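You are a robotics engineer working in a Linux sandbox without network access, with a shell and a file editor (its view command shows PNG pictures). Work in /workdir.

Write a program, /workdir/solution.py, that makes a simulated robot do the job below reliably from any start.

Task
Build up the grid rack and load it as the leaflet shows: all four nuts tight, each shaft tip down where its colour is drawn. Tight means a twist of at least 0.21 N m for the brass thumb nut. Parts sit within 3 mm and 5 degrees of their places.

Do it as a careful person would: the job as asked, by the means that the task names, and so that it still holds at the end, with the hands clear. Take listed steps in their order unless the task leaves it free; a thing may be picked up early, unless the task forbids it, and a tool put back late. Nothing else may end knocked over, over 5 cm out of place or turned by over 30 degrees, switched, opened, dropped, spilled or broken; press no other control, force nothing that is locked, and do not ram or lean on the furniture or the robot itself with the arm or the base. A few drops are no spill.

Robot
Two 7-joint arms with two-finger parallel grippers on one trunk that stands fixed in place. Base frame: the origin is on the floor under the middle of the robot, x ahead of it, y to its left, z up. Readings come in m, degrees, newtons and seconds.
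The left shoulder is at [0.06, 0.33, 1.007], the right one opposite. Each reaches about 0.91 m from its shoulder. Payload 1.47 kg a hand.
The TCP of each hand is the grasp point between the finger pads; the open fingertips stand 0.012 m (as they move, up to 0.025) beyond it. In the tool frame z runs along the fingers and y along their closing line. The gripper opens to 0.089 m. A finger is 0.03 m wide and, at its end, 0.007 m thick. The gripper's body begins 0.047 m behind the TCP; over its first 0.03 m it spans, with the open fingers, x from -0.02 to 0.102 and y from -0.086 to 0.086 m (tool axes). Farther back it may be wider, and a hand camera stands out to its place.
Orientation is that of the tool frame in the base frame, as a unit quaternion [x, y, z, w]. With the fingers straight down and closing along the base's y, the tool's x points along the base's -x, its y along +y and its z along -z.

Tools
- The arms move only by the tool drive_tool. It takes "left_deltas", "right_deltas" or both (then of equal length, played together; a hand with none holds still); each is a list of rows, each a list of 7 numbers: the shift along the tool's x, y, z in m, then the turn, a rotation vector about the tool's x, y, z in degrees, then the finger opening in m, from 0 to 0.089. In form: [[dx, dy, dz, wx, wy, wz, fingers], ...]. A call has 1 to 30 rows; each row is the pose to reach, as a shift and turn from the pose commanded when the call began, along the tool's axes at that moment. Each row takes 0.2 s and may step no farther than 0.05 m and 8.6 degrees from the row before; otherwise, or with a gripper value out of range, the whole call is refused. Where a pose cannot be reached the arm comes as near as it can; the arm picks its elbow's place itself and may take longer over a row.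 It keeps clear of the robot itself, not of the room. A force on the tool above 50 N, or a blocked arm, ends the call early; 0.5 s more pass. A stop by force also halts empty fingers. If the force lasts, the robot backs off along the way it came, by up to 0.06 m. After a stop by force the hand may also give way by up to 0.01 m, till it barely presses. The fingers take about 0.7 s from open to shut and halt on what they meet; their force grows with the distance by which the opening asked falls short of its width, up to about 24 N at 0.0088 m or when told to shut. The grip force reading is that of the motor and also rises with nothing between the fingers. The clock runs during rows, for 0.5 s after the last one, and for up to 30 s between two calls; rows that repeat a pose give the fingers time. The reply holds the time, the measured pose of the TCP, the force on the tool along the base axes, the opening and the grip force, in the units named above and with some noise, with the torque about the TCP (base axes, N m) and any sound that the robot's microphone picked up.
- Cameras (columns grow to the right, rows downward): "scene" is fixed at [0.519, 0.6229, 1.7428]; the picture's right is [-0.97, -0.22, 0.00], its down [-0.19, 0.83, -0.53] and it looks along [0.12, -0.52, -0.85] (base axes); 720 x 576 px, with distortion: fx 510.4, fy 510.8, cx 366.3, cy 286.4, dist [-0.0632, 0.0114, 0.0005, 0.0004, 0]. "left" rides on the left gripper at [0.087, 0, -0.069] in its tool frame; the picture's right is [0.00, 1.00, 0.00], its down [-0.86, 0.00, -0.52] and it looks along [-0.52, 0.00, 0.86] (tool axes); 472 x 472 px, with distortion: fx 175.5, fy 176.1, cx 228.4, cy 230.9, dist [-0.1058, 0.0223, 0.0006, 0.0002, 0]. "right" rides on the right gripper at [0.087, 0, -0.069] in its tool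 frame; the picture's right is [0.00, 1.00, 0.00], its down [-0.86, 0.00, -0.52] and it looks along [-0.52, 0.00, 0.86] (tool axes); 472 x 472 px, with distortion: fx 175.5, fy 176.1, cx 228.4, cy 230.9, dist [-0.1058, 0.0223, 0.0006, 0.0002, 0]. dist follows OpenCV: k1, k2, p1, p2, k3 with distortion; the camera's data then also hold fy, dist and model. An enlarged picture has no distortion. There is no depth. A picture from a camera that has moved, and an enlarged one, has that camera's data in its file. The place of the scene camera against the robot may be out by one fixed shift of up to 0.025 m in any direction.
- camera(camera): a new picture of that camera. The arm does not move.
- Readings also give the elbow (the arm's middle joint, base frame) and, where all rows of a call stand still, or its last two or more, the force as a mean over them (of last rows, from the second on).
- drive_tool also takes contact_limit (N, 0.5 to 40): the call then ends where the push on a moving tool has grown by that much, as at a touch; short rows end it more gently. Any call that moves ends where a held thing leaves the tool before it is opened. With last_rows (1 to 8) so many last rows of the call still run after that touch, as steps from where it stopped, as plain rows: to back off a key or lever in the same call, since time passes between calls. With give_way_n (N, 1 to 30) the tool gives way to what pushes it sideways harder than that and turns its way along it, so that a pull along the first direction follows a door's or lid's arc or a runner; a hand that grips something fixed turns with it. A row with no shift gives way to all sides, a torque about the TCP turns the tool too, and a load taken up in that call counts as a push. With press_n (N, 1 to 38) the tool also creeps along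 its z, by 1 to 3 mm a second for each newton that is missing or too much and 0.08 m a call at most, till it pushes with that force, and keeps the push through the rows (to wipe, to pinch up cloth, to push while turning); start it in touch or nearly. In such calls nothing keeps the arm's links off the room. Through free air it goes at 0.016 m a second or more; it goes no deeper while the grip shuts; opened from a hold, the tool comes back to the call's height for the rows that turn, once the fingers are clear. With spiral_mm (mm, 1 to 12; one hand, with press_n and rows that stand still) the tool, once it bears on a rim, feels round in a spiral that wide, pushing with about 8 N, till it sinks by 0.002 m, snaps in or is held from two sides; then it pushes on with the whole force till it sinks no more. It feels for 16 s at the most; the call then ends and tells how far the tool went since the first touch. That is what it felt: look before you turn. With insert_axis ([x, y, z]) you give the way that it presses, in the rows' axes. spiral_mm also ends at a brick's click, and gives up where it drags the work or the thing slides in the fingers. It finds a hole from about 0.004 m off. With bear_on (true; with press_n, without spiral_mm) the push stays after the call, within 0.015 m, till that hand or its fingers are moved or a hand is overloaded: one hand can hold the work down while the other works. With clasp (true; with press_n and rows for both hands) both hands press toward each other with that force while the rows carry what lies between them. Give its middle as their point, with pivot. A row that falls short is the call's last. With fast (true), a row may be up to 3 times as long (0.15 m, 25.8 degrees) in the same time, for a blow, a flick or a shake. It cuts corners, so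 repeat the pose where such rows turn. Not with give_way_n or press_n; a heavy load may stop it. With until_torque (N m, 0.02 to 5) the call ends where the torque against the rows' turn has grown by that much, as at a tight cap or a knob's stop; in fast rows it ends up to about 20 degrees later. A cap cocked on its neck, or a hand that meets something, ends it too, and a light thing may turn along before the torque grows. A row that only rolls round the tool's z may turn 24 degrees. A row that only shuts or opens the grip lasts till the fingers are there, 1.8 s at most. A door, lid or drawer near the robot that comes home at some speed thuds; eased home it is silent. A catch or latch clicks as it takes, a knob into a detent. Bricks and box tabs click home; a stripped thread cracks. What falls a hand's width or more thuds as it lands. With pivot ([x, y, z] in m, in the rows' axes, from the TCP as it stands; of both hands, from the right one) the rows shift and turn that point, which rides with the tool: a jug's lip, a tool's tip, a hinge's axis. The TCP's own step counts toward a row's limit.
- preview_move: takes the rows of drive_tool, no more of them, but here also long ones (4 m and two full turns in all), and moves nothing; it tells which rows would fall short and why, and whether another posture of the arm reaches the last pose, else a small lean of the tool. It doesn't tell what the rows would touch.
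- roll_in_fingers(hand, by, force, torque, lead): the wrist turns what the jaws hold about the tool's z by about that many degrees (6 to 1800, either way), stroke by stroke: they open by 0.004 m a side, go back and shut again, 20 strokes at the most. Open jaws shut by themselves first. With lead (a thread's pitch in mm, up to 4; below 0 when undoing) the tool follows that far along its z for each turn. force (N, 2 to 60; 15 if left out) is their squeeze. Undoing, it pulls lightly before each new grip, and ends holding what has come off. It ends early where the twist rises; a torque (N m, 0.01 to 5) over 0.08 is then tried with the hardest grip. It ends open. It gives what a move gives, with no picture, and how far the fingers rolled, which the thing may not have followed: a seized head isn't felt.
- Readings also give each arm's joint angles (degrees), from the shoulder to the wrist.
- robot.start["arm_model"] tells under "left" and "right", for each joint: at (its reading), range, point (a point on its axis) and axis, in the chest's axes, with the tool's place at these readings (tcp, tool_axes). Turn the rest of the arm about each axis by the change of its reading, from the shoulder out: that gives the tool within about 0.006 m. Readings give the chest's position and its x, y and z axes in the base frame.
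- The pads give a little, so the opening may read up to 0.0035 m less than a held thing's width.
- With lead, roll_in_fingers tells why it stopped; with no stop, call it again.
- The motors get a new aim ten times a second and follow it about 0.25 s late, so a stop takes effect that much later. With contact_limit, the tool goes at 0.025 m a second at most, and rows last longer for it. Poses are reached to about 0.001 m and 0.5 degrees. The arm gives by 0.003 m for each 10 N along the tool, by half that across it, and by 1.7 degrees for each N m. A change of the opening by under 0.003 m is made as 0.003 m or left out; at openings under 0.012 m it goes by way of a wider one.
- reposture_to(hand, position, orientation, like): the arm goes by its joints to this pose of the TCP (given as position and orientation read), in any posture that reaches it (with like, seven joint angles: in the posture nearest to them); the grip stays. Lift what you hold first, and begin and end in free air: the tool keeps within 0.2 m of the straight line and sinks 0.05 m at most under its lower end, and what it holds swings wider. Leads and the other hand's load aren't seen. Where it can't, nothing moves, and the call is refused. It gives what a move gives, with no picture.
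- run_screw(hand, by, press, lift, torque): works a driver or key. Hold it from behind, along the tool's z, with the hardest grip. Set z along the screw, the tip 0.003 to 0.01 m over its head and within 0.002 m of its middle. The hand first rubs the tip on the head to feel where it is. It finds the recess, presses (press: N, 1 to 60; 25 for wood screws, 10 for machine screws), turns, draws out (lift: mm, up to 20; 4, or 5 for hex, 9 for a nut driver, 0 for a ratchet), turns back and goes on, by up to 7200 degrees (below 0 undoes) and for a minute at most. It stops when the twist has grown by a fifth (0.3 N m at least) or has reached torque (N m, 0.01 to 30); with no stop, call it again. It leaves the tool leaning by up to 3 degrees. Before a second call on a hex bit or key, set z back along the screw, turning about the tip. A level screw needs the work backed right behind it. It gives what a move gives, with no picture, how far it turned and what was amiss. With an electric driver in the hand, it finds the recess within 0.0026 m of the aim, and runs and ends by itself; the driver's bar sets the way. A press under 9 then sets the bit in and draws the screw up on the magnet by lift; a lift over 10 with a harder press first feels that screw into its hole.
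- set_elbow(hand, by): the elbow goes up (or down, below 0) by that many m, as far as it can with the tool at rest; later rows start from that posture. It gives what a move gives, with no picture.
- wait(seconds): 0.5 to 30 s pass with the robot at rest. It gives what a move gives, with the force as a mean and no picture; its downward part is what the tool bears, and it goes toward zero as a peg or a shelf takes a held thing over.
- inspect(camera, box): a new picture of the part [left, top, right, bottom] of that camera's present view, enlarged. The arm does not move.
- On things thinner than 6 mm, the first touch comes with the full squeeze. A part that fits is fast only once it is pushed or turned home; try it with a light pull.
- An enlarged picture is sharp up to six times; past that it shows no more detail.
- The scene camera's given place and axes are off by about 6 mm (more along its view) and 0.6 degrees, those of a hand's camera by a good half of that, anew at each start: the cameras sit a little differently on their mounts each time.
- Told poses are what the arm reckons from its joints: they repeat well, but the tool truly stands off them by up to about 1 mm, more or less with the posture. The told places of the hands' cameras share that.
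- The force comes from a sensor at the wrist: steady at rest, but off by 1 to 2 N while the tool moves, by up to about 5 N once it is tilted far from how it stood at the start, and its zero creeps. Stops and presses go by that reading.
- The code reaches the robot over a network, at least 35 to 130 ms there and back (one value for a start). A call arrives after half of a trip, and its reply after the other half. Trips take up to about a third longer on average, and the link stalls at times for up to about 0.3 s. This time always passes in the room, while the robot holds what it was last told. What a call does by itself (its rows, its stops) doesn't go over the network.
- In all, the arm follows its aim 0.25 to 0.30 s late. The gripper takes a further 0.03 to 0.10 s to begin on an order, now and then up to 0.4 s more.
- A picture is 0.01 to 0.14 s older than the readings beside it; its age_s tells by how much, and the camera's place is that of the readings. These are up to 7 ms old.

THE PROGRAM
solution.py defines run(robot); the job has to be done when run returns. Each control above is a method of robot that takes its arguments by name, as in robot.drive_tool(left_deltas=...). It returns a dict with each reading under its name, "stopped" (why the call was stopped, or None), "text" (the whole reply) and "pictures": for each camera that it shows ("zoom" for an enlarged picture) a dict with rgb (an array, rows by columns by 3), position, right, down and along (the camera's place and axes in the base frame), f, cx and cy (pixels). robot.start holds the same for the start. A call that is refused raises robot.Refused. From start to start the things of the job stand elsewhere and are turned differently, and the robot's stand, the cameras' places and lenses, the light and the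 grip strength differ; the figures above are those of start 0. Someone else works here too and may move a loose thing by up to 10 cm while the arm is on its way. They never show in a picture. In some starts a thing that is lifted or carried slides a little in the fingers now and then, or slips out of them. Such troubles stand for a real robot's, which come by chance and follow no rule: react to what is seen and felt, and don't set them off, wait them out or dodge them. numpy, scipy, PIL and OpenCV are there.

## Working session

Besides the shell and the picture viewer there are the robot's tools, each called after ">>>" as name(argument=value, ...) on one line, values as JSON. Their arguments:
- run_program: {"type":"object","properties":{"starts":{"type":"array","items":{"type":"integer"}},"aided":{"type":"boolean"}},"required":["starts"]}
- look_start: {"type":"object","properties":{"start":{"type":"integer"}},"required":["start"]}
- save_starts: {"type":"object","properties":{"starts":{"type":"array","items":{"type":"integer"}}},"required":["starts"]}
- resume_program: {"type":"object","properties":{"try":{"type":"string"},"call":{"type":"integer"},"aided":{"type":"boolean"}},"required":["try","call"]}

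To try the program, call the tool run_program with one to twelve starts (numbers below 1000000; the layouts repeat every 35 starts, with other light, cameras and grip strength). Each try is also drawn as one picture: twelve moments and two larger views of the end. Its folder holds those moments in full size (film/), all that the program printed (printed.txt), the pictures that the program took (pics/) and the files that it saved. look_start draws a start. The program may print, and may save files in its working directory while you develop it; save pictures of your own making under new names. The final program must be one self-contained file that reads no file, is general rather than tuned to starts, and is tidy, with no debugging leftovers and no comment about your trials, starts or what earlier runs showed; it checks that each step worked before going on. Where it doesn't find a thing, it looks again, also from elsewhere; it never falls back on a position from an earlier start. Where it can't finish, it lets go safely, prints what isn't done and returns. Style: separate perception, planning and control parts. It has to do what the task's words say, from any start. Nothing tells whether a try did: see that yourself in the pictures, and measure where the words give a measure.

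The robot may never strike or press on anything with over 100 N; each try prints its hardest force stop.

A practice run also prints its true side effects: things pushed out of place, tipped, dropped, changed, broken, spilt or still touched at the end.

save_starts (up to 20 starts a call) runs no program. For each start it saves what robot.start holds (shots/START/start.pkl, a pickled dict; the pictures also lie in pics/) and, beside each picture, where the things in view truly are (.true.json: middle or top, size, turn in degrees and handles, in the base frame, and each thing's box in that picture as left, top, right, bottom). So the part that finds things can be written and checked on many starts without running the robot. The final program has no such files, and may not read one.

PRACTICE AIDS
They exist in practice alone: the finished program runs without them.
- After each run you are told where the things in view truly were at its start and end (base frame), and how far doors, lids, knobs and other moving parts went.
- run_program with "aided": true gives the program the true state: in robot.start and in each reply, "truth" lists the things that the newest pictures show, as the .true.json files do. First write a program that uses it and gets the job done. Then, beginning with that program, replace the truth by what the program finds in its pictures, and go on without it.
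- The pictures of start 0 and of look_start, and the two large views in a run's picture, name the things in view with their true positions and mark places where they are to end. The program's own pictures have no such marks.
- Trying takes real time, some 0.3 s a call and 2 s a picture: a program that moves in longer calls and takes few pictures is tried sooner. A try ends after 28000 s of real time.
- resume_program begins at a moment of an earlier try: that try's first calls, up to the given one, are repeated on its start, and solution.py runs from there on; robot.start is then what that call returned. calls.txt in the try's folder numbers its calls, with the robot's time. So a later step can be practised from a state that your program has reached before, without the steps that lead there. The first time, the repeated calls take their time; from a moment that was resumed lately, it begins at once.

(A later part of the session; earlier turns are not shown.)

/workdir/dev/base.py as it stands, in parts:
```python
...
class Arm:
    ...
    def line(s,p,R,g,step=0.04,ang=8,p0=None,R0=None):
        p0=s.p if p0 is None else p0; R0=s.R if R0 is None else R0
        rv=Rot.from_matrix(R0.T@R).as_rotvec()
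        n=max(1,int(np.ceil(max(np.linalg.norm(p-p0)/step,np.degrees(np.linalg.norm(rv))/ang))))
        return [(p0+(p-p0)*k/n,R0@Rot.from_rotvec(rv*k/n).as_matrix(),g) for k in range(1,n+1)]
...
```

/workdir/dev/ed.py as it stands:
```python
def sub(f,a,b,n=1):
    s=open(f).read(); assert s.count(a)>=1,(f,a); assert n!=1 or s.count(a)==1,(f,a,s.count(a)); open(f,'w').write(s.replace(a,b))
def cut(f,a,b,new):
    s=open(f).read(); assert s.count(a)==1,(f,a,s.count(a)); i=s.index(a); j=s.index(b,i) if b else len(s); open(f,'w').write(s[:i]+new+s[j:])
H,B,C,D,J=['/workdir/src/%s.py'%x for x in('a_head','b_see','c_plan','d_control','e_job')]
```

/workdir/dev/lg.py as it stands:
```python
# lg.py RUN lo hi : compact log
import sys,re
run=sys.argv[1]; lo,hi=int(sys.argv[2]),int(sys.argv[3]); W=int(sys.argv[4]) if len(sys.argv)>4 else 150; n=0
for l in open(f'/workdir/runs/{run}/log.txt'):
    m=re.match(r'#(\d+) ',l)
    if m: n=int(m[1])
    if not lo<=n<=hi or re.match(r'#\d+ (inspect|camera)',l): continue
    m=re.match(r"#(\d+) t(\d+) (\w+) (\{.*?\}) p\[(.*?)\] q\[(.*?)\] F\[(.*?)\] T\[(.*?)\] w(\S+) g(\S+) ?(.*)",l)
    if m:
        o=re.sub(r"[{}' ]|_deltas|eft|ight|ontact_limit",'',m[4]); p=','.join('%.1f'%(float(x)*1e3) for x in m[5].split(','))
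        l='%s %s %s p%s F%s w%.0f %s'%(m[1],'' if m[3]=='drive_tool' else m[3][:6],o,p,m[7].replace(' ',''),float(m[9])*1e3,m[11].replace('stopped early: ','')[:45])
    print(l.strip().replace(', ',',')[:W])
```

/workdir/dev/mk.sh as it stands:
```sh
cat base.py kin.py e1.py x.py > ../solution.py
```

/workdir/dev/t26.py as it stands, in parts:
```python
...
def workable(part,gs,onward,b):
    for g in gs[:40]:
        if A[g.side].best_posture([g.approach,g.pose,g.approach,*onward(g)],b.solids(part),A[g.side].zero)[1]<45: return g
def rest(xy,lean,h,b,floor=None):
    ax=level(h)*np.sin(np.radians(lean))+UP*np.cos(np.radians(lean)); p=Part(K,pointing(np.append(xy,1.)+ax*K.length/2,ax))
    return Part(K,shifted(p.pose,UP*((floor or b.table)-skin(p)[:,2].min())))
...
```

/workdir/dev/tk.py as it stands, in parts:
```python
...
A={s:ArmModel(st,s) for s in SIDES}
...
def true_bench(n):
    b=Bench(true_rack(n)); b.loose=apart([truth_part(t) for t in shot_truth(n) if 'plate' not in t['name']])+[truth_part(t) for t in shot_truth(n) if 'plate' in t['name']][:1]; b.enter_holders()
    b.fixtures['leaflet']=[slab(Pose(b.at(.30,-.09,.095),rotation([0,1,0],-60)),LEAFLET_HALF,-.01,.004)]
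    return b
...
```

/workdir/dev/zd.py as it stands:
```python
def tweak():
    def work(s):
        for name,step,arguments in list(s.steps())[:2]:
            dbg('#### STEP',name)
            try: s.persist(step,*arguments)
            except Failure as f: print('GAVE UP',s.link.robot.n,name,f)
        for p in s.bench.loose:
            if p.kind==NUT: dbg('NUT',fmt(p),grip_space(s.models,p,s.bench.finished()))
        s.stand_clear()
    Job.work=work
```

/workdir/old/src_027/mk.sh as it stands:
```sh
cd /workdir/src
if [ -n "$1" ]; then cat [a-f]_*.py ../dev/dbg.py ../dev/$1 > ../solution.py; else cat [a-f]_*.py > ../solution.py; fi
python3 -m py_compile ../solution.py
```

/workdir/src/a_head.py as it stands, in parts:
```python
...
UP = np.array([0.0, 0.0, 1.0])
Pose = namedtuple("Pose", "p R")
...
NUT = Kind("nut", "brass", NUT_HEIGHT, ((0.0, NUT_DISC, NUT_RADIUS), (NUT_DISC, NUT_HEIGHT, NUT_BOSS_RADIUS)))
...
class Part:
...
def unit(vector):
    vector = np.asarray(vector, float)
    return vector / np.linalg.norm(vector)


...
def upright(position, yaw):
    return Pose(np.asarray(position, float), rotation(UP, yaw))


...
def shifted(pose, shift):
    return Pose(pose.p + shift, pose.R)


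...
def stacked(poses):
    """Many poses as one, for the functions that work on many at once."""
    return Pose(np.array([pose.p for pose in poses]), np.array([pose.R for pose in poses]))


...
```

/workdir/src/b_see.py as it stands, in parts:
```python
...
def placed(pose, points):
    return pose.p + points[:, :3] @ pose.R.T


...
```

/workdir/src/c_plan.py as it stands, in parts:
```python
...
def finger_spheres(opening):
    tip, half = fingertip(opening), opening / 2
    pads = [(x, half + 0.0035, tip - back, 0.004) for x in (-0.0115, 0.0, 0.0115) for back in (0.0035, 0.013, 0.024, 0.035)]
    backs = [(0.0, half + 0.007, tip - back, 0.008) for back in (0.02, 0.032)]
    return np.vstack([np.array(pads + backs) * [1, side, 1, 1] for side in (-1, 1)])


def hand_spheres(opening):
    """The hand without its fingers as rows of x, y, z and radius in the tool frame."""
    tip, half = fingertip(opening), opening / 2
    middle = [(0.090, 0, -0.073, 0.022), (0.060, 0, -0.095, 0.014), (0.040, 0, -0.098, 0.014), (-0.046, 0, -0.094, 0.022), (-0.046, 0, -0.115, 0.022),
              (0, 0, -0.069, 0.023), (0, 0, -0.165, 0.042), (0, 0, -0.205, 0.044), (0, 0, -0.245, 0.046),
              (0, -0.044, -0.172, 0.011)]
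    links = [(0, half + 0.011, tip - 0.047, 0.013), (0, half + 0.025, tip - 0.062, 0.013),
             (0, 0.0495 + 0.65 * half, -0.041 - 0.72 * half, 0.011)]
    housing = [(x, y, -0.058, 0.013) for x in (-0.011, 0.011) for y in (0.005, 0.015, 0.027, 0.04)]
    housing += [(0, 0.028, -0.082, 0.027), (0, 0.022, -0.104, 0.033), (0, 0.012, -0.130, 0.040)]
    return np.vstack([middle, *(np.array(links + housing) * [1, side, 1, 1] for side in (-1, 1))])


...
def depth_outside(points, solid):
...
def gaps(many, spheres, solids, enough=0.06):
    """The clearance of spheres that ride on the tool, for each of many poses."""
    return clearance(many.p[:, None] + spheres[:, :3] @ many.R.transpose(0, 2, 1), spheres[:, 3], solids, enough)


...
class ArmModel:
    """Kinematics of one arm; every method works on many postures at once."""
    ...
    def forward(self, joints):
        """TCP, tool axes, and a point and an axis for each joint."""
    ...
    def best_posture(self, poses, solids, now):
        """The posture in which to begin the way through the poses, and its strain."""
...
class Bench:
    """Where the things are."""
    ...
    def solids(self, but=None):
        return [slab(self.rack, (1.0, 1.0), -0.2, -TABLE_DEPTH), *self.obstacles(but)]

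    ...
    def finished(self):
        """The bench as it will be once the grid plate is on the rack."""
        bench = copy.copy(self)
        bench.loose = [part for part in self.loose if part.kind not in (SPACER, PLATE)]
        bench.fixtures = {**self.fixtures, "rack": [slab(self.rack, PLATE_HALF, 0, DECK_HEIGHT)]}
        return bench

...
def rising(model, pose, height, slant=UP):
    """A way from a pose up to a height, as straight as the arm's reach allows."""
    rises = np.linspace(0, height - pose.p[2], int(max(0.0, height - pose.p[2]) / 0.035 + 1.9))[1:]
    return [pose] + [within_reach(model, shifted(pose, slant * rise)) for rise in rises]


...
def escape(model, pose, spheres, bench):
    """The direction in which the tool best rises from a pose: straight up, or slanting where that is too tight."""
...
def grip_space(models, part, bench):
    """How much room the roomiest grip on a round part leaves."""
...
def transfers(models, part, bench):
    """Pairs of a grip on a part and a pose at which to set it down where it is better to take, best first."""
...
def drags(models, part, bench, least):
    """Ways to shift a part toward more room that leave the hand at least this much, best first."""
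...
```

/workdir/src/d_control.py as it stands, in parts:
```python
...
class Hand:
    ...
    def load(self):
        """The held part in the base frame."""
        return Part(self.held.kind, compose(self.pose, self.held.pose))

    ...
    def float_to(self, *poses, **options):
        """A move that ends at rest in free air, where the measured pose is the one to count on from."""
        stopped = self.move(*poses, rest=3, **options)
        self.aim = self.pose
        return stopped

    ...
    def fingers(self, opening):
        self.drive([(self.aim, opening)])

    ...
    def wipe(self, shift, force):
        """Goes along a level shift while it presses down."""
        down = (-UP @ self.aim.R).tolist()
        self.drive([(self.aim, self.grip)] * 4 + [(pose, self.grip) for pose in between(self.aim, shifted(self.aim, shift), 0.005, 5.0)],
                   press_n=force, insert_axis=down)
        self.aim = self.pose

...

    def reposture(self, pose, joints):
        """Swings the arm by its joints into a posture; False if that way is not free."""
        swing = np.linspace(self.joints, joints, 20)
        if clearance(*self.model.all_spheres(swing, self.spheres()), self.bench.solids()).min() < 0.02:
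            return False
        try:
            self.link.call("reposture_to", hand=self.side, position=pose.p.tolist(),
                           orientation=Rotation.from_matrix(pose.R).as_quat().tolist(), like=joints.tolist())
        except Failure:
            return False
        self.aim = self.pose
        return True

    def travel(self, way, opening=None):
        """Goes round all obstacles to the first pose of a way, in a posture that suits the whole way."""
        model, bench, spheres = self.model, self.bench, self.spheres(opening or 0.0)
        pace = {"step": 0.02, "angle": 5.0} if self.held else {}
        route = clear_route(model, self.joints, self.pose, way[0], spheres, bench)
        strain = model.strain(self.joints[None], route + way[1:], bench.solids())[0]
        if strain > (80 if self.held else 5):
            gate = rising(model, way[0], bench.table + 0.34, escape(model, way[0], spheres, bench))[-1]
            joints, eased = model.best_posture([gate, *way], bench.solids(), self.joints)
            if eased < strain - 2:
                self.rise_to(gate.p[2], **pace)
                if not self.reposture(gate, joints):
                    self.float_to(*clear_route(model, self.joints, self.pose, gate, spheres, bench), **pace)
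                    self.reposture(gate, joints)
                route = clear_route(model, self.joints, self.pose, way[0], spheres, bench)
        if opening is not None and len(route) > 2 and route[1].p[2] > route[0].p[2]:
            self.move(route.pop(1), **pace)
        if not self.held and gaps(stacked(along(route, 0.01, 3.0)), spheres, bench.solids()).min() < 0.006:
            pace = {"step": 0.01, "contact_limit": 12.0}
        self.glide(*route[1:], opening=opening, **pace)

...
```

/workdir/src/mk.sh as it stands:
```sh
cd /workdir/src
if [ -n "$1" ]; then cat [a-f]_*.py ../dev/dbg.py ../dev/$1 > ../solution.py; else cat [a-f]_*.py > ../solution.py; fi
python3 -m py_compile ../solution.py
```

```bash
cd /workdir; grep "^#5[2-5] \|^#79 \|^#80 " runs/030_start158/log.txt | cut -c1-260; python3 dev/lg.py 030_start193 46 150 170 | grep -v ">> measure\|^T " | head -70; sed -n 109,264p src/c_plan.py; cat dev/dbg.py
```

```text
#52 t103 drive_tool {'left_deltas': 14, 'contact_limit': 3.0} p[0.7931, 0.1451, 0.7873] q[-7, 82, 22, 34, 41, 69, -76] F[-0.4, -0.4, 0.1] T[0.05, -0.02, 0.06] w0.0847 g0.1 
#53 t105 drive_tool {'left_deltas': 7, 'contact_limit': 8.0} p[0.7982, 0.1304, 0.7873] q[-5, 89, 31, 22, 32, 71, -71] F[1.5, 2.5, 0.0] T[-0.11, 0.07, 0.01] w0.0847 g0.1 stopped in row 7 (left hand): CONTACT
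#54 t106 drive_tool {'left_deltas': 1} p[0.7973, 0.1302, 0.7869] q[-5, 88, 30, 24, 32, 70, -71] F[-3.8, 1.3, 1.4] T[0.01, -0.18, 0.11] w0.0847 g0.1 
#55 t109 drive_tool {'left_deltas': 7, 'contact_limit': 12.0} p[0.7881, 0.1328, 0.8173] q[-10, 75, 27, 45, 39, 64, -76] F[-0.3, -0.4, -0.1] T[0.02, -0.01, 0.06] w0.0847 g0.0 
#79 t170 drive_tool {'left_deltas': 3, 'contact_limit': 3.0} p[0.8039, 0.1492, 0.7848] q[40, 85, -46, 35, -10, 62, 75] F[0.3, 0.7, 0.1] T[-0.04, 0.0, 0.0] w0.0847 g0.1 stopped in row 3 (left hand): CONTACT
#80 t173 drive_tool {'left_deltas': 9, 'press_n': 5.0, 'insert_axis': [-0.7694145366341957, 0.28010484240027, 0.5740579657838619]} p[0.8137, 0.1543, 0.7833] q[40, 86, -47, 36, -11, 58, 77] F[0.6, -0.6, 0.7] T[-0.04, 0.06, 0.03] w0.0851 g0.2 stops so far: 1, th
46  l:12 p755.6,148.6,880.6 F0.5,-0.1,0.4 w89
>> refit [nut[828.7,128.8,746.8] ax[0.0,0.0,1.0]] -> nut[830.2,129.6,746.8] ax[0.0,0.0,1.0] 0.0s
48  l:10 p757.0,146.9,1079.1 F0.5,-0.1,0.1 w89
49 repost hand:l p792.5,140.3,1079.6 F0.8,0.2,-0.8 w89
50  l:11 p791.8,139.0,815.6 F0.7,0.4,-0.3 w85
51  l:5 p791.7,139.4,800.2 F0.8,0.5,-0.4 w85
52  l:4 p792.8,139.9,800.2 F0.5,0.2,-0.5 w85
53  l:4 p792.6,138.9,799.4 F0.7,-0.2,-0.2 w85
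54  l:14,c:3.0 p792.1,139.8,786.6 F0.3,0.0,-0.2 w85
55  l:7,c:8.0 p796.2,122.8,786.6 F-2.9,2.9,0.6 w85
56  l:1 p796.1,122.8,786.7 F-5.6,4.1,1.2 w85
57  l:7,c:12.0 p796.6,122.8,791.5 F-1.7,2.7,2.8 w85 stopped in row 2 (left hand): CONTACT
== seek [nut [828.7,128.8,746.8]]
58  l:13 p798.1,119.2,1077.0 F0.7,0.0,-0.5 w85
59 repost hand:l p743.1,151.7,1078.9 F0.6,-0.2,0.1 w85
60  l:5 p743.1,150.6,1034.0 F0.6,-0.4,0.3 w89
62  l:11 p689.6,30.3,988.1 F0.7,-0.3,0.0 w89
64  l:18 p756.0,282.6,987.1 F0.5,0.1,0.1 w89
66  l:11 p745.7,141.1,1001.5 F0.8,0.0,0.4 w89
68  l:12 p662.6,1.1,922.4 F0.6,-0.2,0.6 w89
70  l:9 p664.2,0.5,1079.0 F0.5,0.0,0.4 w89
71 repost hand:l p745.7,303.0,1079.7 F0.5,0.0,-0.2 w89
72  l:8 p745.8,302.2,922.2 F1.0,-0.2,-0.3 w89
>> examine  -> nut[831.1,117.4,746.8] ax[0.0,0.0,1.0] 4.1s
== rearrange [nut[831.1,117.4,746.8] ax[0.0,0.0,1.0]]
>> workable  -> [None None] 0.0s
== drag [nut[831.1,117.4,746.8] ax[0.0,0.0,1.0]]
74  l:12 p757.8,137.7,942.0 F0.4,0.0,0.2 w89
>> refit [nut[831.1,117.4,746.8] ax[0.0,0.0,1.0]] -> nut[831.3,117.7,746.8] ax[0.0,0.0,1.0] 0.0s
76  l:14 p802.4,145.1,814.0 F0.3,0.0,0.4 w85
77  l:5 p803.2,146.1,798.2 F0.5,-0.2,0.2 w85
78  l:4 p803.0,145.2,798.5 F0.6,-0.2,0.4 w85
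79  l:4 p802.2,145.5,799.0 F0.7,-0.1,0.7 w85
80  l:18,c:3.0 p803.5,146.3,785.1 F2.8,-0.1,1.4 w85 stopped in row 18 (left hand): CONTACT
81  l:9,press_n:5.0,insert_axis:[-0.7686740820373165,0.2802688200620766,0.574969167960422] p811.7,156.0,783.6 F-22.4,-1.6,9.1 w85
82  l:7,c:12.0 p810.5,156.9,783.9 F-1.8,0.5,2.2 w85 stopped in row 2 (left hand): CONTACT
== seek [nut [831.1,117.4,746.8]]
83  l:13 p772.3,166.1,1079.1 F0.7,-0.3,0.3 w85
84 repost hand:l p745.4,140.9,1078.5 F1.1,-0.3,0.1 w85
85  l:5 p745.5,140.8,1034.2 F0.5,-0.1,0.1 w89
87  l:11 p690.6,20.9,988.1 F0.5,-0.4,0.4 w89
89  l:18 p759.5,272.3,987.3 F0.4,0.3,-0.1 w89
91  l:11 p752.7,150.0,1000.8 F0.9,0.2,0.5 w89
93  l:12 p671.2,10.0,922.6 F0.4,0.1,0.6 w89
95  l:9 p672.9,8.5,1079.4 F0.4,0.0,0.3 w89
96 repost hand:l p750.5,312.2,1079.9 F0.4,0.0,-0.3 w89
97  l:8 p751.3,312.6,921.3 F0.7,0.1,-0.4 w89
>> examine  -> nut[837.9,128.3,746.8] ax[0.0,0.0,1.0] 4.4s
== rearrange [nut[837.9,128.3,746.8] ax[0.0,0.0,1.0]]
>> workable  -> [None None] 0.0s
== drag [nut[837.9,128.3,746.8] ax[0.0,0.0,1.0]]
99  l:12 p764.0,147.0,882.5 F0.8,-0.1,0.3 w89
>> refit [nut[837.9,128.3,746.8] ax[0.0,0.0,1.0]] -> nut[838.0,128.8,746.8] ax[0.0,0.0,1.0] 0.0s
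101  l:1 p765.2,145.1,895.4 F0.5,0.0,0.5 w89
102  l:13 p791.8,152.8,896.4 F-4.4,0.0,3.2 w22 stops so far: 1,the hardest at 53 N | stoppe
!! drag the left hand did not get where it was sent (stopped in row 6 (left hand): the force on the tool passed its limit at 53 N (the readings are from after the stop); 
103  l:9 p793.7,154.0,957.2 F0.9,0.3,0.4 w12 stops so far: 1,the hardest at 53 N | stoppe
== free_nuts []
== rearrange [nut[837.9,128.3,746.8] ax[0.0,0.0,1.0]]
>> workable  -> [None None] 0.0s
== drag [nut[837.9,128.3,746.8] ax[0.0,0.0,1.0]]
104  l:7 p764.8,147.3,881.3 F0.6,0.1,0.1 w89 stops so far: 1,the hardest at 53 N
>> refit [nut[837.9,128.3,746.8] ax[0.0,0.0,1.0]] -> nut[837.7,128.8,746.8] ax[0.0,0.0,1.0] 0.0s
106  l:1 p765.4,145.8,896.1 F0.7,0.0,0.2 w89 stops so far: 1,the hardest at 53 N
107  l:13 p796.7,153.5,899.4 F7.0,-0.4,-8.2 w22 stops so far: 2,the hardest at 60 N | stoppe
!! drag the left hand did not get where it was sent (stopped in row 6 (left hand): the force on the tool passed its limit at 60 N (the readings are from after the stop); 
108  l:10 p794.8,153.1,955.2 F0.3,0.3,-0.3 w12 stops so far: 2,the hardest at 60 N | stoppe
== free_nuts []
== rearrange [nut[837.9,128.3,746.8] ax[0.0,0.0,1.0]]
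>> workable  -> [None None] 0.0s
FOREARM = [(0.0, -0.035, 0.047), (0.0, 0.052, 0.046), (0.055, 0.055, 0.042), (0.11, 0.035, 0.044),
           (0.17, 0.005, 0.052), (0.24, 0.0, 0.056), (0.31, 0.0, 0.056)]


class ArmModel:
    """Kinematics of one arm; every method works on many postures at once."""

    def __init__(self, start, side):
        self.side, model = side, start["arm_model"][side]
        chest, axes = np.array(start["chest position"]), np.array(start["chest axes"])
        self.zero = np.array(model["at"])
        self.low, self.high = np.array(model["range"]).T
        self.points = chest + np.array(model["point"]) @ axes
        self.axes = np.array([unit(axis) for axis in model["axis"]]) @ axes
        self.tcp = chest + np.array(model["tcp"]) @ axes
        self.tool = Rotation.from_matrix((np.array(model["tool_axes"]) @ axes).T).as_matrix()
        self.cross = np.array([np.cross(np.eye(3), axis) for axis in self.axes])
        self.shoulder = self.points[0]
        self.stretch = (np.linalg.norm(self.points[3] - self.shoulder)
                        + np.linalg.norm(self.points[4] - self.points[3]))
        self.handedness = np.sign(self.axes[4] @ (self.points[3] - self.points[4]))
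        wrist = self.tool.T @ (self.tcp - self.points[4])
        self.wrist_back, self.wrist_aside = wrist[2], np.hypot(wrist[0], wrist[1])

    def bearing(self, point):
        return heading(point - self.shoulder)

    def spare_reach(self, pose):
        """How much farther the arm could stretch with the tool at this pose."""
        forward = pose.R[..., 2]
        back = pose.p - forward * self.wrist_back - self.shoulder
        ahead = (back * forward).sum(-1)
        aside = np.linalg.norm(np.cross(back, forward), axis=-1)
        return self.stretch - np.hypot(ahead, aside - self.wrist_aside)

    def forward(self, joints):
        """TCP, tool axes, and a point and an axis for each joint."""
        change = np.radians(joints - self.zero)[:, :, None, None]
        turns = np.eye(3) + np.sin(change) * self.cross + (1 - np.cos(change)) * (self.cross @ self.cross)
        turn, shift = np.tile(np.eye(3), (len(joints), 1, 1)), np.zeros((len(joints), 3))
        points, axes = [], []
        for k in range(7):
            points.append(turn @ self.points[k] + shift)
            axes.append(turn @ self.axes[k])
            turn = turn @ turns[:, k]
            shift = points[-1] - turn @ self.points[k]
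        return turn @ self.tcp + shift, turn @ self.tool, np.stack(points, 1), np.stack(axes, 1)

    @staticmethod
    def jacobian(tcp, points, axes):
        return np.concatenate([np.cross(axes, tcp[:, None] - points), 0.2 * axes], 2)

    def solve(self, pose, joints, rounds):
        """Least joint motion toward a pose, as the arm itself moves; also gives the miss."""
        for k in range(rounds + 1):
            tcp, tool, points, axes = self.forward(joints)
            turn = Rotation.from_matrix(pose.R @ tool.transpose(0, 2, 1)).as_rotvec()
            error = np.hstack([pose.p - tcp, 0.2 * turn])
            miss = np.linalg.norm(error, axis=1)
            if k == rounds or miss.max() < 2e-4:
                break
            jacobian = self.jacobian(tcp, points, axes)
            normal = jacobian.transpose(0, 2, 1) @ jacobian
            normal += (2e-5 + 0.1 * miss ** 2)[:, None, None] * np.eye(6)
            step = np.degrees(jacobian @ np.linalg.solve(normal, error[:, :, None]))[:, :, 0]
            step /= np.maximum(1, np.abs(step).max(1, keepdims=True) / 15)
            joints = np.clip(joints + step, self.low + 3, self.high - 3)
        return joints, miss

    def seeds(self, point, count):
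        """Postures with the elbow roughly on top from which to reach for a point."""
        swing = self.zero[0] + self.axes[0, 2] * wrapped(self.bearing(point) - heading(np.cross(self.axes[1], UP)))
        middle = np.array([wrapped(swing), 20, 0, 100, 0, 10, 0])
        spread = np.array([60, 40, 70, 40, 70, 70, 70])
        return np.vstack([middle, middle + spread * np.random.default_rng(0).uniform(-1, 1, (count - 1, 7))])

    def postures(self, pose):
        """Many postures that reach a pose."""
        joints, miss = self.solve(pose, self.seeds(pose.p, 65), 40)
        return joints[miss < 5e-4]

    def able(self, many, solids, tries=10):
        """Whether the arm gets to each of many nearby poses with its links clear of the solids."""
        done = np.zeros(len(many.p), bool)
        for seed in self.seeds(many.p[0], tries) if len(done) else []:
            left = np.nonzero(~done)[0]
            joints, miss = self.solve(among(many, left), np.tile(seed, (len(left), 1)), 24)
            done[left] = (miss < 5e-4) & (clearance(*self.link_spheres(joints), solids, 0.02) > 0.012)
            if done.all():
                break
        return done

    def follow(self, joints, poses):
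        """The postures along a way (poses by postures by 7) and the worst miss of each."""
        track, worst = [joints], np.zeros(len(joints))
        for pose in poses:
            joints, miss = self.solve(pose, joints, 4)
            track.append(joints)
            worst = np.maximum(worst, miss)
        return np.array(track), worst

    def agility(self, joints):
        """How freely the tool can move in its worst direction; zero where the arm is singular."""
        tcp, _, points, axes = self.forward(joints)
        return np.linalg.svd(self.jacobian(tcp, points, axes), compute_uv=False)[:, -1]

    def link_spheres(self, joints):
        """Centres and radii of spheres at the elbow, at the wrist, and along the links; the forearm curves aside."""
        tcp, tool, points, axes = self.forward(joints)
        elbow, wrist = points[:, 3], points[:, 4]
        back, aside = axes[:, 4] * self.handedness, axes[:, 5] * self.handedness
        centres = [elbow, wrist, (elbow + self.shoulder) / 2, (wrist + tcp - tool[:, :, 2] * self.wrist_back) / 2]
        centres += [wrist + back * far + aside * off for far, off, _ in FOREARM]
        return np.stack(centres, 1), np.array([0.07, 0.052, 0.07, 0.05, *(radius for *_, radius in FOREARM)])

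    def all_spheres(self, joints, hand):
        """The links' spheres together with spheres that ride on the tool."""
        tcp, tool, _, _ = self.forward(joints)
        centres, radii = self.link_spheres(joints)
        riding = tcp[:, None] + hand[:, :3] @ tool.transpose(0, 2, 1)
        return np.concatenate([centres, riding], 1), np.concatenate([radii, hand[:, 3]])

    def strain(self, joints, poses, solids):
        """How ill each posture suits the way through the poses; infinite if not at all."""
        way = along(poses, 0.025, 6.0)
        track, miss = self.follow(joints, way)
        margin = np.minimum(track - self.low, self.high - track)
        cost = (np.maximum(0, 45 - margin.min(0)) ** 2).sum(1) / 400
        cost += np.maximum(0, 45 - track[:, :, 3].min(0)) ** 2 / 200
        twist = np.abs(track[:, :, [2, 4]]).max(0)
        cost += ((twist / [60, 70]) ** 2 + (twist / 80) ** 4).sum(1)
        agility = self.agility(track.reshape(-1, 7)).reshape(track.shape[:2]).min(0)
        cost += (np.maximum(0, 0.035 - agility) / 0.015) ** 2
        if way:
            steps = np.linalg.norm(np.diff(track, axis=0), axis=2)
            cost += steps.mean(0) / 10 + steps.max(0) ** 2 / 400
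        centres, radii = self.link_spheres(track.reshape(-1, 7))
        gap = clearance(centres, radii, solids).reshape(track.shape[:2]).min(0)
        elbow = centres[:, 0].reshape(*track.shape[:2], 3) - self.shoulder
        wrist = centres[:, 1].reshape(*track.shape[:2], 3) - self.shoulder
        aside = np.cross(UP, wrist)
        swing = np.abs((elbow * aside).sum(2)) / np.linalg.norm(aside, axis=2)
        cost += (swing.max(0) / 0.16) ** 2 + np.maximum(0, 0.05 - gap) ** 2 / 0.0003
        cost += np.maximum(0, 0.03 - elbow[:, :, 2].min(0)) * 30
        return np.where((miss < 0.0015) & (gap > 0.008), cost, np.inf)

    def best_posture(self, poses, solids, now):
        """The posture in which to begin the way through the poses, and its strain."""
        joints = self.postures(poses[0])
        if not len(joints):
            return None, np.inf
        cost = self.strain(joints, poses, solids)
        best = np.argmin(cost + np.abs(joints - now).max(1) / 150)
        return joints[best], cost[best]


import time, pickle
from PIL import Image
np.set_printoptions(precision=4, suppress=True, linewidth=200)
LOGF=open('log.txt','w')
def dbg(*a): print(*a,file=LOGF,flush=True)
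class Log:
    STD=('time_s','left_position','left_orientation','left_ft_','left_opening','left_grasp','left_joint ','left_elbow','right_position','right_orientation','right_ft_','right_opening','right_grasp','right_joint ','right_elbow','chest ','left joints allow','right joints allow','left_mean','right_mean')
    def __init__(s,r): s.r=r; s.start=r.start; s.Refused=r.Refused; s.n=0; s.f=LOGF
    def __getattr__(s,k):
        f=getattr(s.r,k)
        def g(**kw):
            s.n+=1
            r=f(**kw); x=[l.replace('the force on the tool changed by as much as was asked; the commanded pose now lies on the row\'s line, as far along as the tool got','CONTACT') for l in r['text'].split('\n') if not l.startswith(s.STD)]
            if k in('inspect','camera'): s.f.write('#%d %s %s\n'%(s.n,k,kw)); return r
            o={a:(len(b) if a.endswith('deltas') else b) for a,b in kw.items() if a not in('position','orientation','like')}
            sd='left' if ('left_deltas' in kw or kw.get('hand')=='left') else 'right' if k!='wait' else getattr(s,'sd','left'); s.sd=sd
            if 'time_s' in r: s.f.write('#%d t%.0f %s %s p%s q%s F%s T%s w%s g%s %s\n'%(s.n,r['time_s'],k,o,r[sd+'_position'],[round(a) for a in r[sd+'_joint angles']],r[sd+'_ft_force'],r[sd+'_ft_torque'],r[sd+'_opening'],r[sd+'_grasp_force'],' | '.join(x))); s.f.flush()
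            return r
        return g
def show(h,tag=''):
    dbg(tag,h.side[0],'t',h.link.readings['time_s'],'p',h.pose.p,'q',h.joints.round().astype(int),'F',h.reading('ft_force'),'T',h.reading('ft_torque'),'w',h.opening)
def shot(link,cam,name,box=None):
    p=link.robot.inspect(camera=cam,box=[int(b) for b in box])['pictures']['zoom'] if box is not None else link.robot.camera(camera=cam)['pictures'][cam]
    Image.fromarray(p['rgb']).save(name+'.png'); pickle.dump(p,open(name+'.pkl','wb')); return p
def tru(link,name,cam='scene'):
    return [t for t in link.robot.camera(camera=cam)['truth'] if name in t['name']]
def enter(h,path,boxes):
    q,c=h.model.best_posture(path,boxes,h.joints); dbg('  enter',h.side,None if q is None else q.round(),round(c,1))
    try: h.reposture(path[0],q)
    except Failure as e:
        dbg('   refused',e); h.move(path[0]); show(h,'cart')
        try: h.reposture(path[0],q)
        except Failure as e: dbg('   refused again',e)
```

```bash
cd /workdir; cat > dev/t30.py <<'EOF'
import sys,re,pickle,numpy as np
sys.path.insert(0,'/workdir')
src=''.join(open('/workdir/src/'+f).read() for f in ('a_head.py','b_see.py','c_plan.py'))
exec(src)
np.set_printoptions(precision=1,suppress=True,linewidth=200)
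start=pickle.load(open('/workdir/shots/18/start.pkl','rb')) if __import__('os').path.exists('/workdir/shots/18/start.pkl') else None
m=ArmModel(start,'left')
def rec(run,n):
    for l in open(f'/workdir/runs/{run}/log.txt'):
        if l.startswith('#%d t'%n):
            g=lambda k: np.array(eval(re.search(r' '+k+r'(\[.*?\])',l)[1]),float)
            return g('p'),g('q'),g('F'),g('T')
for run,n0,n in (('030_start158',52,53),('030_start158',52,54),('030_start158',76,80),('030_start193',54,55),('030_start193',54,56),('030_start193',54,57),('030_start193',79,80),('030_start193',79,81),('030_start193',79,82)):
    p,q,F,T=rec(run,n); _,_,F0,T0=rec(run,n0); F=F-F0; T=T-T0
    tcp,R,_,_=m.forward(q[None]); R=R[0]; pose=Pose(p,R)
    r=np.cross(F,T)/(F@F); line=p+r+np.outer(np.linspace(-.1,.1,201),F/np.linalg.norm(F))
    stud=np.array([.7215+.074,.0317+.119]); k=np.linalg.norm(line[:,:2]-stud,axis=1).argmin()
    b=Bench(upright([.7215,.0317,.780],0))
    S=np.vstack([finger_spheres(.085),hand_spheres(.085)]); C=placed(pose,S)
    d=np.array([depth_outside(C,s)-S[:,3] for s in b.solids()]); i,j=np.unravel_index(d.argmin(),d.shape)
    print(run,n,'fk',(tcp[0]-p)*1e3,'z',(R[:,2]*100),'y',R[:,1]*100,'miss',round(np.linalg.norm(line[k,:2]-stud)*1e3,1),'pt tool',(line[k]-p)@R*1e3,'F tool',F@R,'model gap',round(d.min()*1e3,1),i,S[j]*1e3)
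    st=np.array([[*stud,z] for z in np.arange(.79,.907,.02)]); print('    stud in tool',((st-p)@R*1e3).round().tolist())
EOF
ls shots | tr '\n' ' '; python3 dev/t30.py
```

```text
0 1 10 11 12 13 14 15 16 17 18 19 2 3 4 5 6 7 8 9 030_start158 53 fk [ 0.2 -1.5  6.2] z [  8.6 -87.1 -48.4] y [-84.5 -32.1  42.8] miss 1.1 pt tool [ 30.3  18.8 -43.9] F tool [-0.2 -2.6 -2.3] model gap 6.2 4 [ 11.  15. -58.  13.]
    stud in tool [[-7.0, -3.0, -19.0], [8.0, 5.0, -29.0], [24.0, 14.0, -39.0], [39.0, 23.0, -48.0], [54.0, 31.0, -58.0], [69.0, 40.0, -68.0]]
030_start158 54 fk [-0.2 -3.2  1.6] z [  8.1 -86.1 -50.2] y [-84.3 -32.8  42.6] miss 2.9 pt tool [ 26.1  16.3 -38.7] F tool [-1.5  2.9 -2.4] model gap 5.5 4 [ 11.  15. -58.  13.]
    stud in tool [[-7.0, -4.0, -19.0], [8.0, 5.0, -29.0], [24.0, 13.0, -39.0], [39.0, 22.0, -49.0], [54.0, 30.0, -60.0], [69.0, 39.0, -70.0]]
030_start158 80 fk [-1.5 -6.7 -5.1] z [ 51.7  65.  -55.6] y [ 64.8 -72.2 -24.2] miss 21.2 pt tool [-23.2 -19.2 -25.9] F tool [ 0.8  0.8 -1.4] model gap -3.0 1 [-46.   0. -94.  22.]
    stud in tool [[-6.0, -11.0, -15.0], [10.0, -16.0, -27.0], [26.0, -21.0, -38.0], [42.0, -25.0, -49.0], [58.0, -30.0, -60.0], [74.0, -35.0, -71.0]]
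030_start193 55 fk [-0.2  8.4 -6.8] z [ 24.7 -86.8 -43.1] y [-77.1 -44.6  45.5] miss 13.4 pt tool [ 26.   20.1 -37.5] F tool [-1.9  1.5 -3.7] model gap 3.9 4 [ 11.   5. -58.  13.]
    stud in tool [[-4.0, -10.0, -26.0], [12.0, -1.0, -34.0], [27.0, 8.0, -43.0], [43.0, 17.0, -52.0], [58.0, 26.0, -60.0], [74.0, 35.0, -69.0]]
030_start193 56 fk [ 5.5 10.7  0.4] z [ 25.8 -86.6 -42.7] y [-77.6 -45.   44.2] miss 9.4 pt tool [ 27.5  15.6 -38.4] F tool [-3.2  3.4 -5.7] model gap 4.2 1 [-11.5 -46.  -21.4   4. ]
    stud in tool [[-4.0, -11.0, -26.0], [12.0, -2.0, -34.0], [28.0, 7.0, -43.0], [44.0, 16.0, -51.0], [59.0, 25.0, -60.0], [75.0, 34.0, -68.0]]
030_start193 57 fk [2.4 1.  5.4] z [ 25.  -87.5 -41.4] y [-78.2 -43.5  44.6] miss 19.1 pt tool [ 19.   23.6 -35.2] F tool [ 0.7  1.7 -4.1] model gap 4.4 4 [ 11.   5. -58.  13.]
    stud in tool [[-8.0, -12.0, -24.0], [8.0, -3.0, -32.0], [24.0, 6.0, -41.0], [40.0, 15.0, -49.0], [56.0, 24.0, -57.0], [72.0, 33.0, -65.0]]
030_start193 80 fk [4.9 6.7 9.7] z [ 47.7  67.5 -56.3] y [ 65.7 -69.9 -28.1] miss 48.7 pt tool [-28.3  30.5 -24.2] F tool [1.8 1.2 0.6] model gap 0.3 1 [-46.   0. -94.  22.]
    stud in tool [[0.0, -10.0, -4.0], [16.0, -15.0, -15.0], [31.0, -21.0, -26.0], [47.0, -27.0, -37.0], [62.0, -32.0, -49.0], [78.0, -38.0, -60.0]]
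030_start193 81 fk [ 1.3 -2.2 -4.3] z [ 50.7  65.8 -55.7] y [ 64.5 -71.8 -26.1] miss 3.7 pt tool [ 28.  -17.2 -42.1] F tool [ -6.9 -16.  -17.4] model gap -2.3 1 [-46.   0. -94.  22.]
    stud in tool [[-5.0, -8.0, -15.0], [10.0, -14.0, -26.0], [26.0, -19.0, -38.0], [42.0, -24.0, -49.0], [58.0, -29.0, -60.0], [73.0, -34.0, -71.0]]
030_start193 82 fk [-2.1 -7.4  1.9] z [ 49.9  66.4 -55.7] y [ 65.1 -71.1 -26.5] miss 7.9 pt tool [ 48.  -28.5 -44.8] F tool [-0.1 -2.5 -1.7] model gap -2.0 1 [-46.   0. -94.  22.]
    stud in tool [[-5.0, -7.0, -15.0], [11.0, -12.0, -26.0], [26.0, -18.0, -37.0], [42.0, -23.0, -48.0], [58.0, -28.0, -60.0], [74.0, -33.0, -71.0]]
```

```bash
cd /workdir; grep -rhn "press_n" runs/*/log.txt | grep -c contact_limit; grep -rh "press_n" runs/*/log.txt | grep -i "contact_limit\|give_way" | head -3 | cut -c1-300; cat dev/t26.py | head -70
```

```text
0
# Monte Carlo: spacers / nuts lying about
exec(open('/workdir/dev/tk.py').read())
import sys
K=SPACER if sys.argv[1]=='s' else NUT; rng=np.random.default_rng(int(sys.argv[2]))
def workable(part,gs,onward,b):
    for g in gs[:40]:
        if A[g.side].best_posture([g.approach,g.pose,g.approach,*onward(g)],b.solids(part),A[g.side].zero)[1]<45: return g
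def rest(xy,lean,h,b,floor=None):
    ax=level(h)*np.sin(np.radians(lean))+UP*np.cos(np.radians(lean)); p=Part(K,pointing(np.append(xy,1.)+ax*K.length/2,ax))
    return Part(K,shifted(p.pose,UP*((floor or b.table)-skin(p)[:,2].min())))
def solve(p,b,corner):
    out=''; others=list(b.loose)
    for it in range(6):
        b.loose=others+[p]; ch=SPACER_HOLDS if K==SPACER else NUT_HOLDS if p.lean<15 else None
        if ch and workable(p,free_grips(M,p,ch,b),lambda g:stud_stations(A[g.side],g.held,b.at(*corner,STUD_HEIGHT),K.length,.13 if K==SPACER else .012),b): return out+'OK'
        pairs=transfers(M,p,b); dn={id(g):d for g,d in pairs}
        g=workable(p,[g for g,_ in pairs],lambda g:[shifted(dn[id(g)],UP*.1),dn[id(g)]],b)
        if g:
            q=Part(K,compose(dn[id(g)],g.held)); l=q.lean
            if K==NUT: l=0 if l<35 else 40 if l<74 else 90
            p=rest(q.middle[:2],round(l),heading(q.pose.R[:,2]),b); out+='T%s(%d l%d) '%(g.side[0],((p.middle-b.rack.p)[1]*1e3),q.lean); continue
        d=next((d for least in (.0015,-.002) for d in drags(M,p,b,least)[:12] if A[d.side].best_posture([d.pose,shifted(d.pose,d.shift)],b.solids(),A[d.side].zero)[1]<50),None)
        if d is None: return out+'STUCK'
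        out+='%s(%d,%d) '%(d.manner[0],*(d.shift[:2]*1e3)); p=Part(K,shifted(p.pose,d.shift))
    return out+'LOOP'
t00=time.time()
while __name__=='__main__' and time.time()-t00<float(sys.argv[3]):
    n=int(rng.choice([0,5,15,2,9,8,3,7])); b=true_bench(n); k=rng.integers(0,4); floor=None
    if K==SPACER:
        sp=sorted([p for p in b.loose if p.kind==SPACER],key=lambda p:p.pose.p[1]); b.loose=[p for p in b.loose if p not in sp[:k+1]]; b.built=[Part(SPACER,upright(b.at(*c,.106),0)) for c in CORNERS[:k]]
        xy=np.array([rng.uniform(-.2,.16),rng.uniform(-.25,.55)]); lean=90
        if abs(xy[0])<.08 and abs(xy[1])<.125: floor=b.rack.p[2]
        if abs(xy[0]-.01)<.08 and abs(xy[1]-.33)<.125: floor=b.table+.025
    else:
        nu=[p for p in b.loose if p.kind==NUT]; b.loose=[p for p in b.loose if p.kind.colour in SHAFTS]+[p for p in nu[k+1:] if p.pose.p[0]<b.rack.p[0]]
        b.built=[Part(SPACER,upright(b.at(*c,.106),0)) for c in CORNERS]+[Part(NUT,upright(b.at(*c,.124),0)) for c in CORNERS[:k]]+[Part(PLATE,upright(b.at(0,0,.109),0))]
        xy=np.array([rng.uniform(-.2,.16),rng.uniform(-.25,.3)]); lean=rng.choice([0,40,90,180,180])
        if abs(xy[0])<.085 and abs(xy[1])<.13: floor=b.rack.p[2]+rng.choice([.109,.109,.109,0])
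    h=rng.uniform(-180,180); p=rest(b.rack.p[:2]+xy,lean,h,b,floor)
    if xy[0]>.09 and rng.random()<.7: continue
    if clearance(skin(p)+UP*.001,0.,b.obstacles())<0: continue
    t0=time.time(); print(n,k,((p.middle-b.rack.p)*1e3).round().astype(int).tolist(),'l%d h%d'%(lean,h),solve(p,b,CORNERS[k]),'%.0fs'%(time.time()-t0),flush=True)
```

```bash
cd /workdir; cp -r src old/src_030; cat > /tmp/e.py <<'EOF'
exec(open('/workdir/dev/ed.py').read())
sub(C,'''    housing += [(0, 0.028, -0.082, 0.027)''','''    housing += [(x, y, -0.0495, 0.005) for x in (-0.0175, 0.0175) for y in (0.005, 0.015, 0.025, 0.035)]
    housing += [(0, 0.028, -0.082, 0.027)''',1)
sub(D,'''                   press_n=force, insert_axis=down)''','''                   press_n=force, insert_axis=down, contact_limit=3 * force)''',1)
sub(D,'''    def reposture(self, pose, joints):''','''    def narrow(self, opening):
        """Brings the fingers in to an opening, once they have risen so far that nothing stands between them."""
        swept = np.vstack([finger_spheres(width) for width in np.linspace(opening, self.opening, 6)])
        way = rising(self.model, self.pose, self.bench.table + 0.3, escape(self.model, self.pose, self.spheres(), self.bench))
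        free = (gaps(stacked(way), swept, self.bench.solids()) > 0.005).argmax()
        if free:
            self.float_to(*way[1:free + 1], step=0.015)
        self.fingers(opening)

    def reposture(self, pose, joints):''',1)
sub(D,'''        model, bench, spheres = self.model, self.bench, self.spheres(opening or 0.0)
''','''        if opening is not None and opening < self.opening - 0.004:
            self.narrow(opening)
        model, bench, spheres = self.model, self.bench, self.spheres(opening or 0.0)
''',1)
EOF
python3 /tmp/e.py; cat dev/tk.py; cat > dev/t31.py <<'EOF'
import sys; sys.argv=['','n','0']+sys.argv[1:]
__name__='x'
exec(open('/workdir/dev/t26.py').read())
for n in map(int,sys.argv[3].split(',')):
  for y in map(float,sys.argv[4].split(',')):
    b=true_bench(n); b.loose=[p for p in b.loose if p.kind!=NUT]; p=rest(b.rack.p[:2]+[float(sys.argv[5]),y],0,0,b); out=''; others=list(b.loose); t0=time.time()
    for it in range(6):
        b.loose=others+[p]
        if grip_space(M,p,b.finished())>=.004: out+='FREE'; break
        pairs=transfers(M,p,b); dn={id(g):d for g,d in pairs}
        g=workable(p,[g for g,_ in pairs],lambda g:[shifted(dn[id(g)],UP*.1),dn[id(g)]],b)
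        if g: out+='T%s sp%.1f'%(g.side[0],g.space*1e3); break
        d,least=next(((d,least) for least in (.0015,-.002) for d in drags(M,p,b,least)[:12] if A[d.side].best_posture([d.pose,shifted(d.pose,d.shift)],b.solids(),A[d.side].zero)[1]<50),(None,0))
        if d is None: out+='STUCK'; break
        out+='%s%s w%d(%d,%d) '%(d.manner[0],'!'*(least<0),d.opening*1e3,*(d.shift[:2]*1e3)); p=Part(K,shifted(p.pose,d.shift-(unit(d.shift)*.009 if d.manner=='push' else 0)))
    print(n,b.rack.p[:2],y,out,'%.0fs'%(time.time()-t0),flush=True)
EOF
export OMP_NUM_THREADS=1; (timeout 500 python3 dev/t31.py 18 -.14,-.1,-.06,0,.04,.06,.08,.09,.1,.11,.12,.14,.16 .11 > /tmp/a.txt &  timeout 500 python3 dev/t31.py 4 -.14,-.1,-.06,0,.04,.06,.08,.09,.1,.11,.12,.14,.16 .11 > /tmp/b.txt; wait); cat /tmp/a.txt /tmp/b.txt
```

```text
import pickle,time,json,os,glob
from PIL import Image
exec(''.join(open(f).read() for f in sorted(glob.glob('/workdir/src/[a-c]_*.py'))))
np.set_printoptions(precision=4, suppress=True, linewidth=160)
st=pickle.load(open('/workdir/shots/0/start.pkl','rb'))
A={s:ArmModel(st,s) for s in SIDES}
table=[slab(upright([1,0,0.74],0),(2,2),-0.1,0)]
NOB=np.zeros((0,4))
def shot_truth(n):
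    seen={}
    for f in glob.glob(f'/workdir/shots/{n}/pics/*true*'):
        T=json.load(open(f)); T=T if isinstance(T,list) else T['things']
        for t in T: seen[(t['name'],tuple(t['centre']))]=t
    return list(seen.values())
def true_rack(n):
    p=[t for t in shot_truth(n%35) if 'plate' in t['name']][0]['centre']; return upright([p[0]-.01,p[1]-.33,.78],0)
def load(f,mount=None):
    d=pickle.load(open(f if f.endswith('pkl') else f+'.pkl','rb')); v=View.__new__(View); v.__dict__.update(d); v.rgb=v.rgb.astype(np.float32); v.told=Pose(*v.told); v.pose=Pose(*v.pose)
    if mount is not None: v.pose=nudged(v.told,mount)
    return v
S20=[0,1,4,5,8,9,12,15,18,19]
def v20(n,name):
    d=f'/workdir/runs/020_start{n}/'
    def ld(k,m=None):
        v=load(d+k,m); v.centre=v.centre-.5; return v
    side=name.split('_')[0]; f=d+side+'_cal2.pkl'
    if name=='scene': return ld(name)
    if not os.path.exists(f): pickle.dump(calibrate([ld(f'{side}_c{k}') for k in range(6)],true_rack(n))[0],open(f,'wb'))
    return ld(name,pickle.load(open(f,'rb')))
def truth20(n,w): return [t for t in pickle.load(open(f'/workdir/runs/020_start{n}/truth.pkl','rb')) if w in t['name']]
def draw(v,pts,name,k=2):
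    im=cv2.resize(v.rgb.clip(0,255).astype(np.uint8),None,fx=k,fy=k,interpolation=cv2.INTER_CUBIC)
    for p in v.project(pts): cv2.circle(im,tuple(int(round(x)) for x in np.clip((p+.5)*k-.5,-99,9999)),1,(0,255,0),-1)
    Image.fromarray(im).save('/workdir/pics/'+name+'.png')
def views(run):
    out={}
    with open(f'/workdir/runs/{run}/views.pkl','rb') as f:
        while True:
            try: n,d=pickle.load(f)
            except EOFError: return out
            out[n]=d
def mkview(d):
    v=View.__new__(View); v.__dict__.update(d); v.rgb=cv2.imdecode(d['rgb'],1).astype(np.float32); v.told=Pose(*v.told); v.pose=Pose(*v.pose); v.tool=Pose(*v.tool); return v
def rect(v,c,half,step,name,grid=.02):
    im,pts=v.from_above(np.array(c,float),half,step); im=np.clip(np.nan_to_num(im)**.75*4.2,0,255).astype(np.uint8)[::-1,::-1].copy(); pts=pts[::-1,::-1]
    for ax,vals in((0,pts[:,0,0]),(1,pts[0,:,1])):
        for g in np.arange(np.ceil(vals.min()/grid)*grid,vals.max(),grid):
            k=int(np.abs(vals-g).argmin())
            if ax==0: im[k,::6]=(255,255,0); cv2.putText(im,'%d'%round(g*1e3),(0,k),0,.35,(255,255,0))
            else: im[::6,k]=(255,255,0); cv2.putText(im,'%d'%round(g*1e3),(k,10),0,.35,(255,255,0))
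    Image.fromarray(im).save('/workdir/pics/'+name+'.png')
KINDS={k.name:k for k in (PLATE,SPACER,NUT,*SHAFTS.values())}
def truth_part(t):
    n=t['name']; c=np.array(t['centre'],float)
    if 'plate' in n: return Part(PLATE,upright(c+UP*.0015,t['yaw']+90))
    k=SPACER if 'spacer' in n else NUT if 'nut' in n else SHAFTS[n.split()[0]]
    ax=UP if t['tilt']<1 else level(t['yaw'])*np.sin(np.radians(t['tilt']))+UP*np.cos(np.radians(t['tilt']))
    return Part(k,pointing(c+ax*k.length/2,ax))
def true_bench(n):
    b=Bench(true_rack(n)); b.loose=apart([truth_part(t) for t in shot_truth(n) if 'plate' not in t['name']])+[truth_part(t) for t in shot_truth(n) if 'plate' in t['name']][:1]; b.enter_holders()
    b.fixtures['leaflet']=[slab(Pose(b.at(.30,-.09,.095),rotation([0,1,0],-60)),LEAFLET_HALF,-.01,.004)]
    return b
def benches(run):
    out={}
    with open(f'/workdir/runs/{run}/bench.pkl','rb') as f:
        while True:
            try: n,d=pickle.load(f)
            except EOFError: return out
            b=Bench(Pose(*d['rack'])); P=lambda L:[Part(KINDS[k],Pose(*p)) for k,p in L]
            b.loose,b.built,b.lost=P(d['loose']),P(d['built']),P(d['lost']); b.fixtures={k:[Solid(Pose(*f_),h) for f_,h in v] for k,v in d['fix'].items()}; b.joints=d['joints']; out[n]=b
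M=list(A.values())
def tsph(op,held=None):
    s=[finger_spheres(op),hand_spheres(op)]
    return np.vstack(s+[part_spheres(held)] if held else s)
import re
_c={}
def balanced(run,V,n):
    side=[m[2] for l in open(f'/workdir/runs/{run}/log.txt') for m in [re.match(r"#(\d+) (?:inspect|camera) \{'camera': '(\w+)'",l)] if m and int(m[1])==n][0]
    if (run,side) not in _c:
        ks=[int(m[1]) for l in open(f'/workdir/runs/{run}/log.txt') for m in [re.match(r"#(\d+) inspect \{'camera': '%s'"%side,l)] if m][:6]
        _c[run,side]=colour_cast([mkview(V[k]) for k in ks],true_rack(int(run.split('start')[1])))
    v=mkview(V[n]); v.rgb=(v.rgb/_c[run,side]).astype(np.float32); return v
_v20=v20
def v20(n,name):
    v=_v20(n,name); side=name.split('_')[0]
    if (n,side) not in _c: _c[n,side]=colour_cast([_v20(n,f'{side}_c{k}') for k in range(6)],true_rack(n))
    v.rgb=(v.rgb/_c[n,side]).astype(np.float32); return v
18 [0.72 0.03] -0.14 h w45(25,-43) FREE 7s
18 [0.72 0.03] -0.1 h w85(14,14) h w12(10,17) h w12(5,19) h w45(0,-20) h w45(0,20) h w45(0,-20)  39s
18 [0.72 0.03] -0.06 h! w85(10,-38) h w45(0,-30) h w12(25,-43) FREE 33s
18 [0.72 0.03] 0.0 p w45(0,-20) p w45(0,-20) h w45(10,17) Tl sp3.4 23s
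18 [0.72 0.03] 0.04 h w45(20,34) h w12(17,9) h w12(0,80) FREE 11s
18 [0.72 0.03] 0.06 h w12(15,25) h w12(0,110) FREE 8s
18 [0.72 0.03] 0.08 h w12(0,-20) h w12(15,25) h w12(0,110) FREE 11s
18 [0.72 0.03] 0.09 h! w85(0,20) h w85(15,25) h w12(43,24) FREE 12s
18 [0.72 0.03] 0.1 h! w85(0,80) FREE 7s
18 [0.72 0.03] 0.11 h w85(15,25) h w12(43,24) FREE 5s
18 [0.72 0.03] 0.12 h w85(17,9) h w12(15,25) FREE 5s
18 [0.72 0.03] 0.14 h w45(25,43) FREE 2s
18 [0.72 0.03] 0.16 h w12(30,0) FREE 2s
4 [0.72 0.08] -0.14 h w12(25,-43) FREE 7s
4 [0.72 0.08] -0.1 h w85(20,0) h w12(0,-80) FREE 20s
4 [0.72 0.08] -0.06 h w12(20,34) Tl sp8.4 11s
4 [0.72 0.08] 0.0 h w12(15,25) Tl sp12.0 6s
4 [0.72 0.08] 0.04 h w45(15,-25) Tl sp10.2 6s
4 [0.72 0.08] 0.06 h w12(30,0) Tl sp2.8 5s
4 [0.72 0.08] 0.08 h w12(10,-38) Tl sp8.0 9s
4 [0.72 0.08] 0.09 h w12(10,-38) Tl sp8.1 7s
4 [0.72 0.08] 0.1 h w85(5,-19) h w45(20,-34) Tl sp10.2 7s
4 [0.72 0.08] 0.11 h w85(21,21) h w12(15,25) FREE 7s
4 [0.72 0.08] 0.12 h w85(15,25) h w12(20,0) FREE 5s
4 [0.72 0.08] 0.14 h w45(43,24) FREE 2s
4 [0.72 0.08] 0.16 h w12(30,0) FREE 2s
```

```bash
cd /workdir; cat dev/y.py dev/zd.py > dev/z.py; sh src/mk.sh z.py
```

```text
(no output)
```

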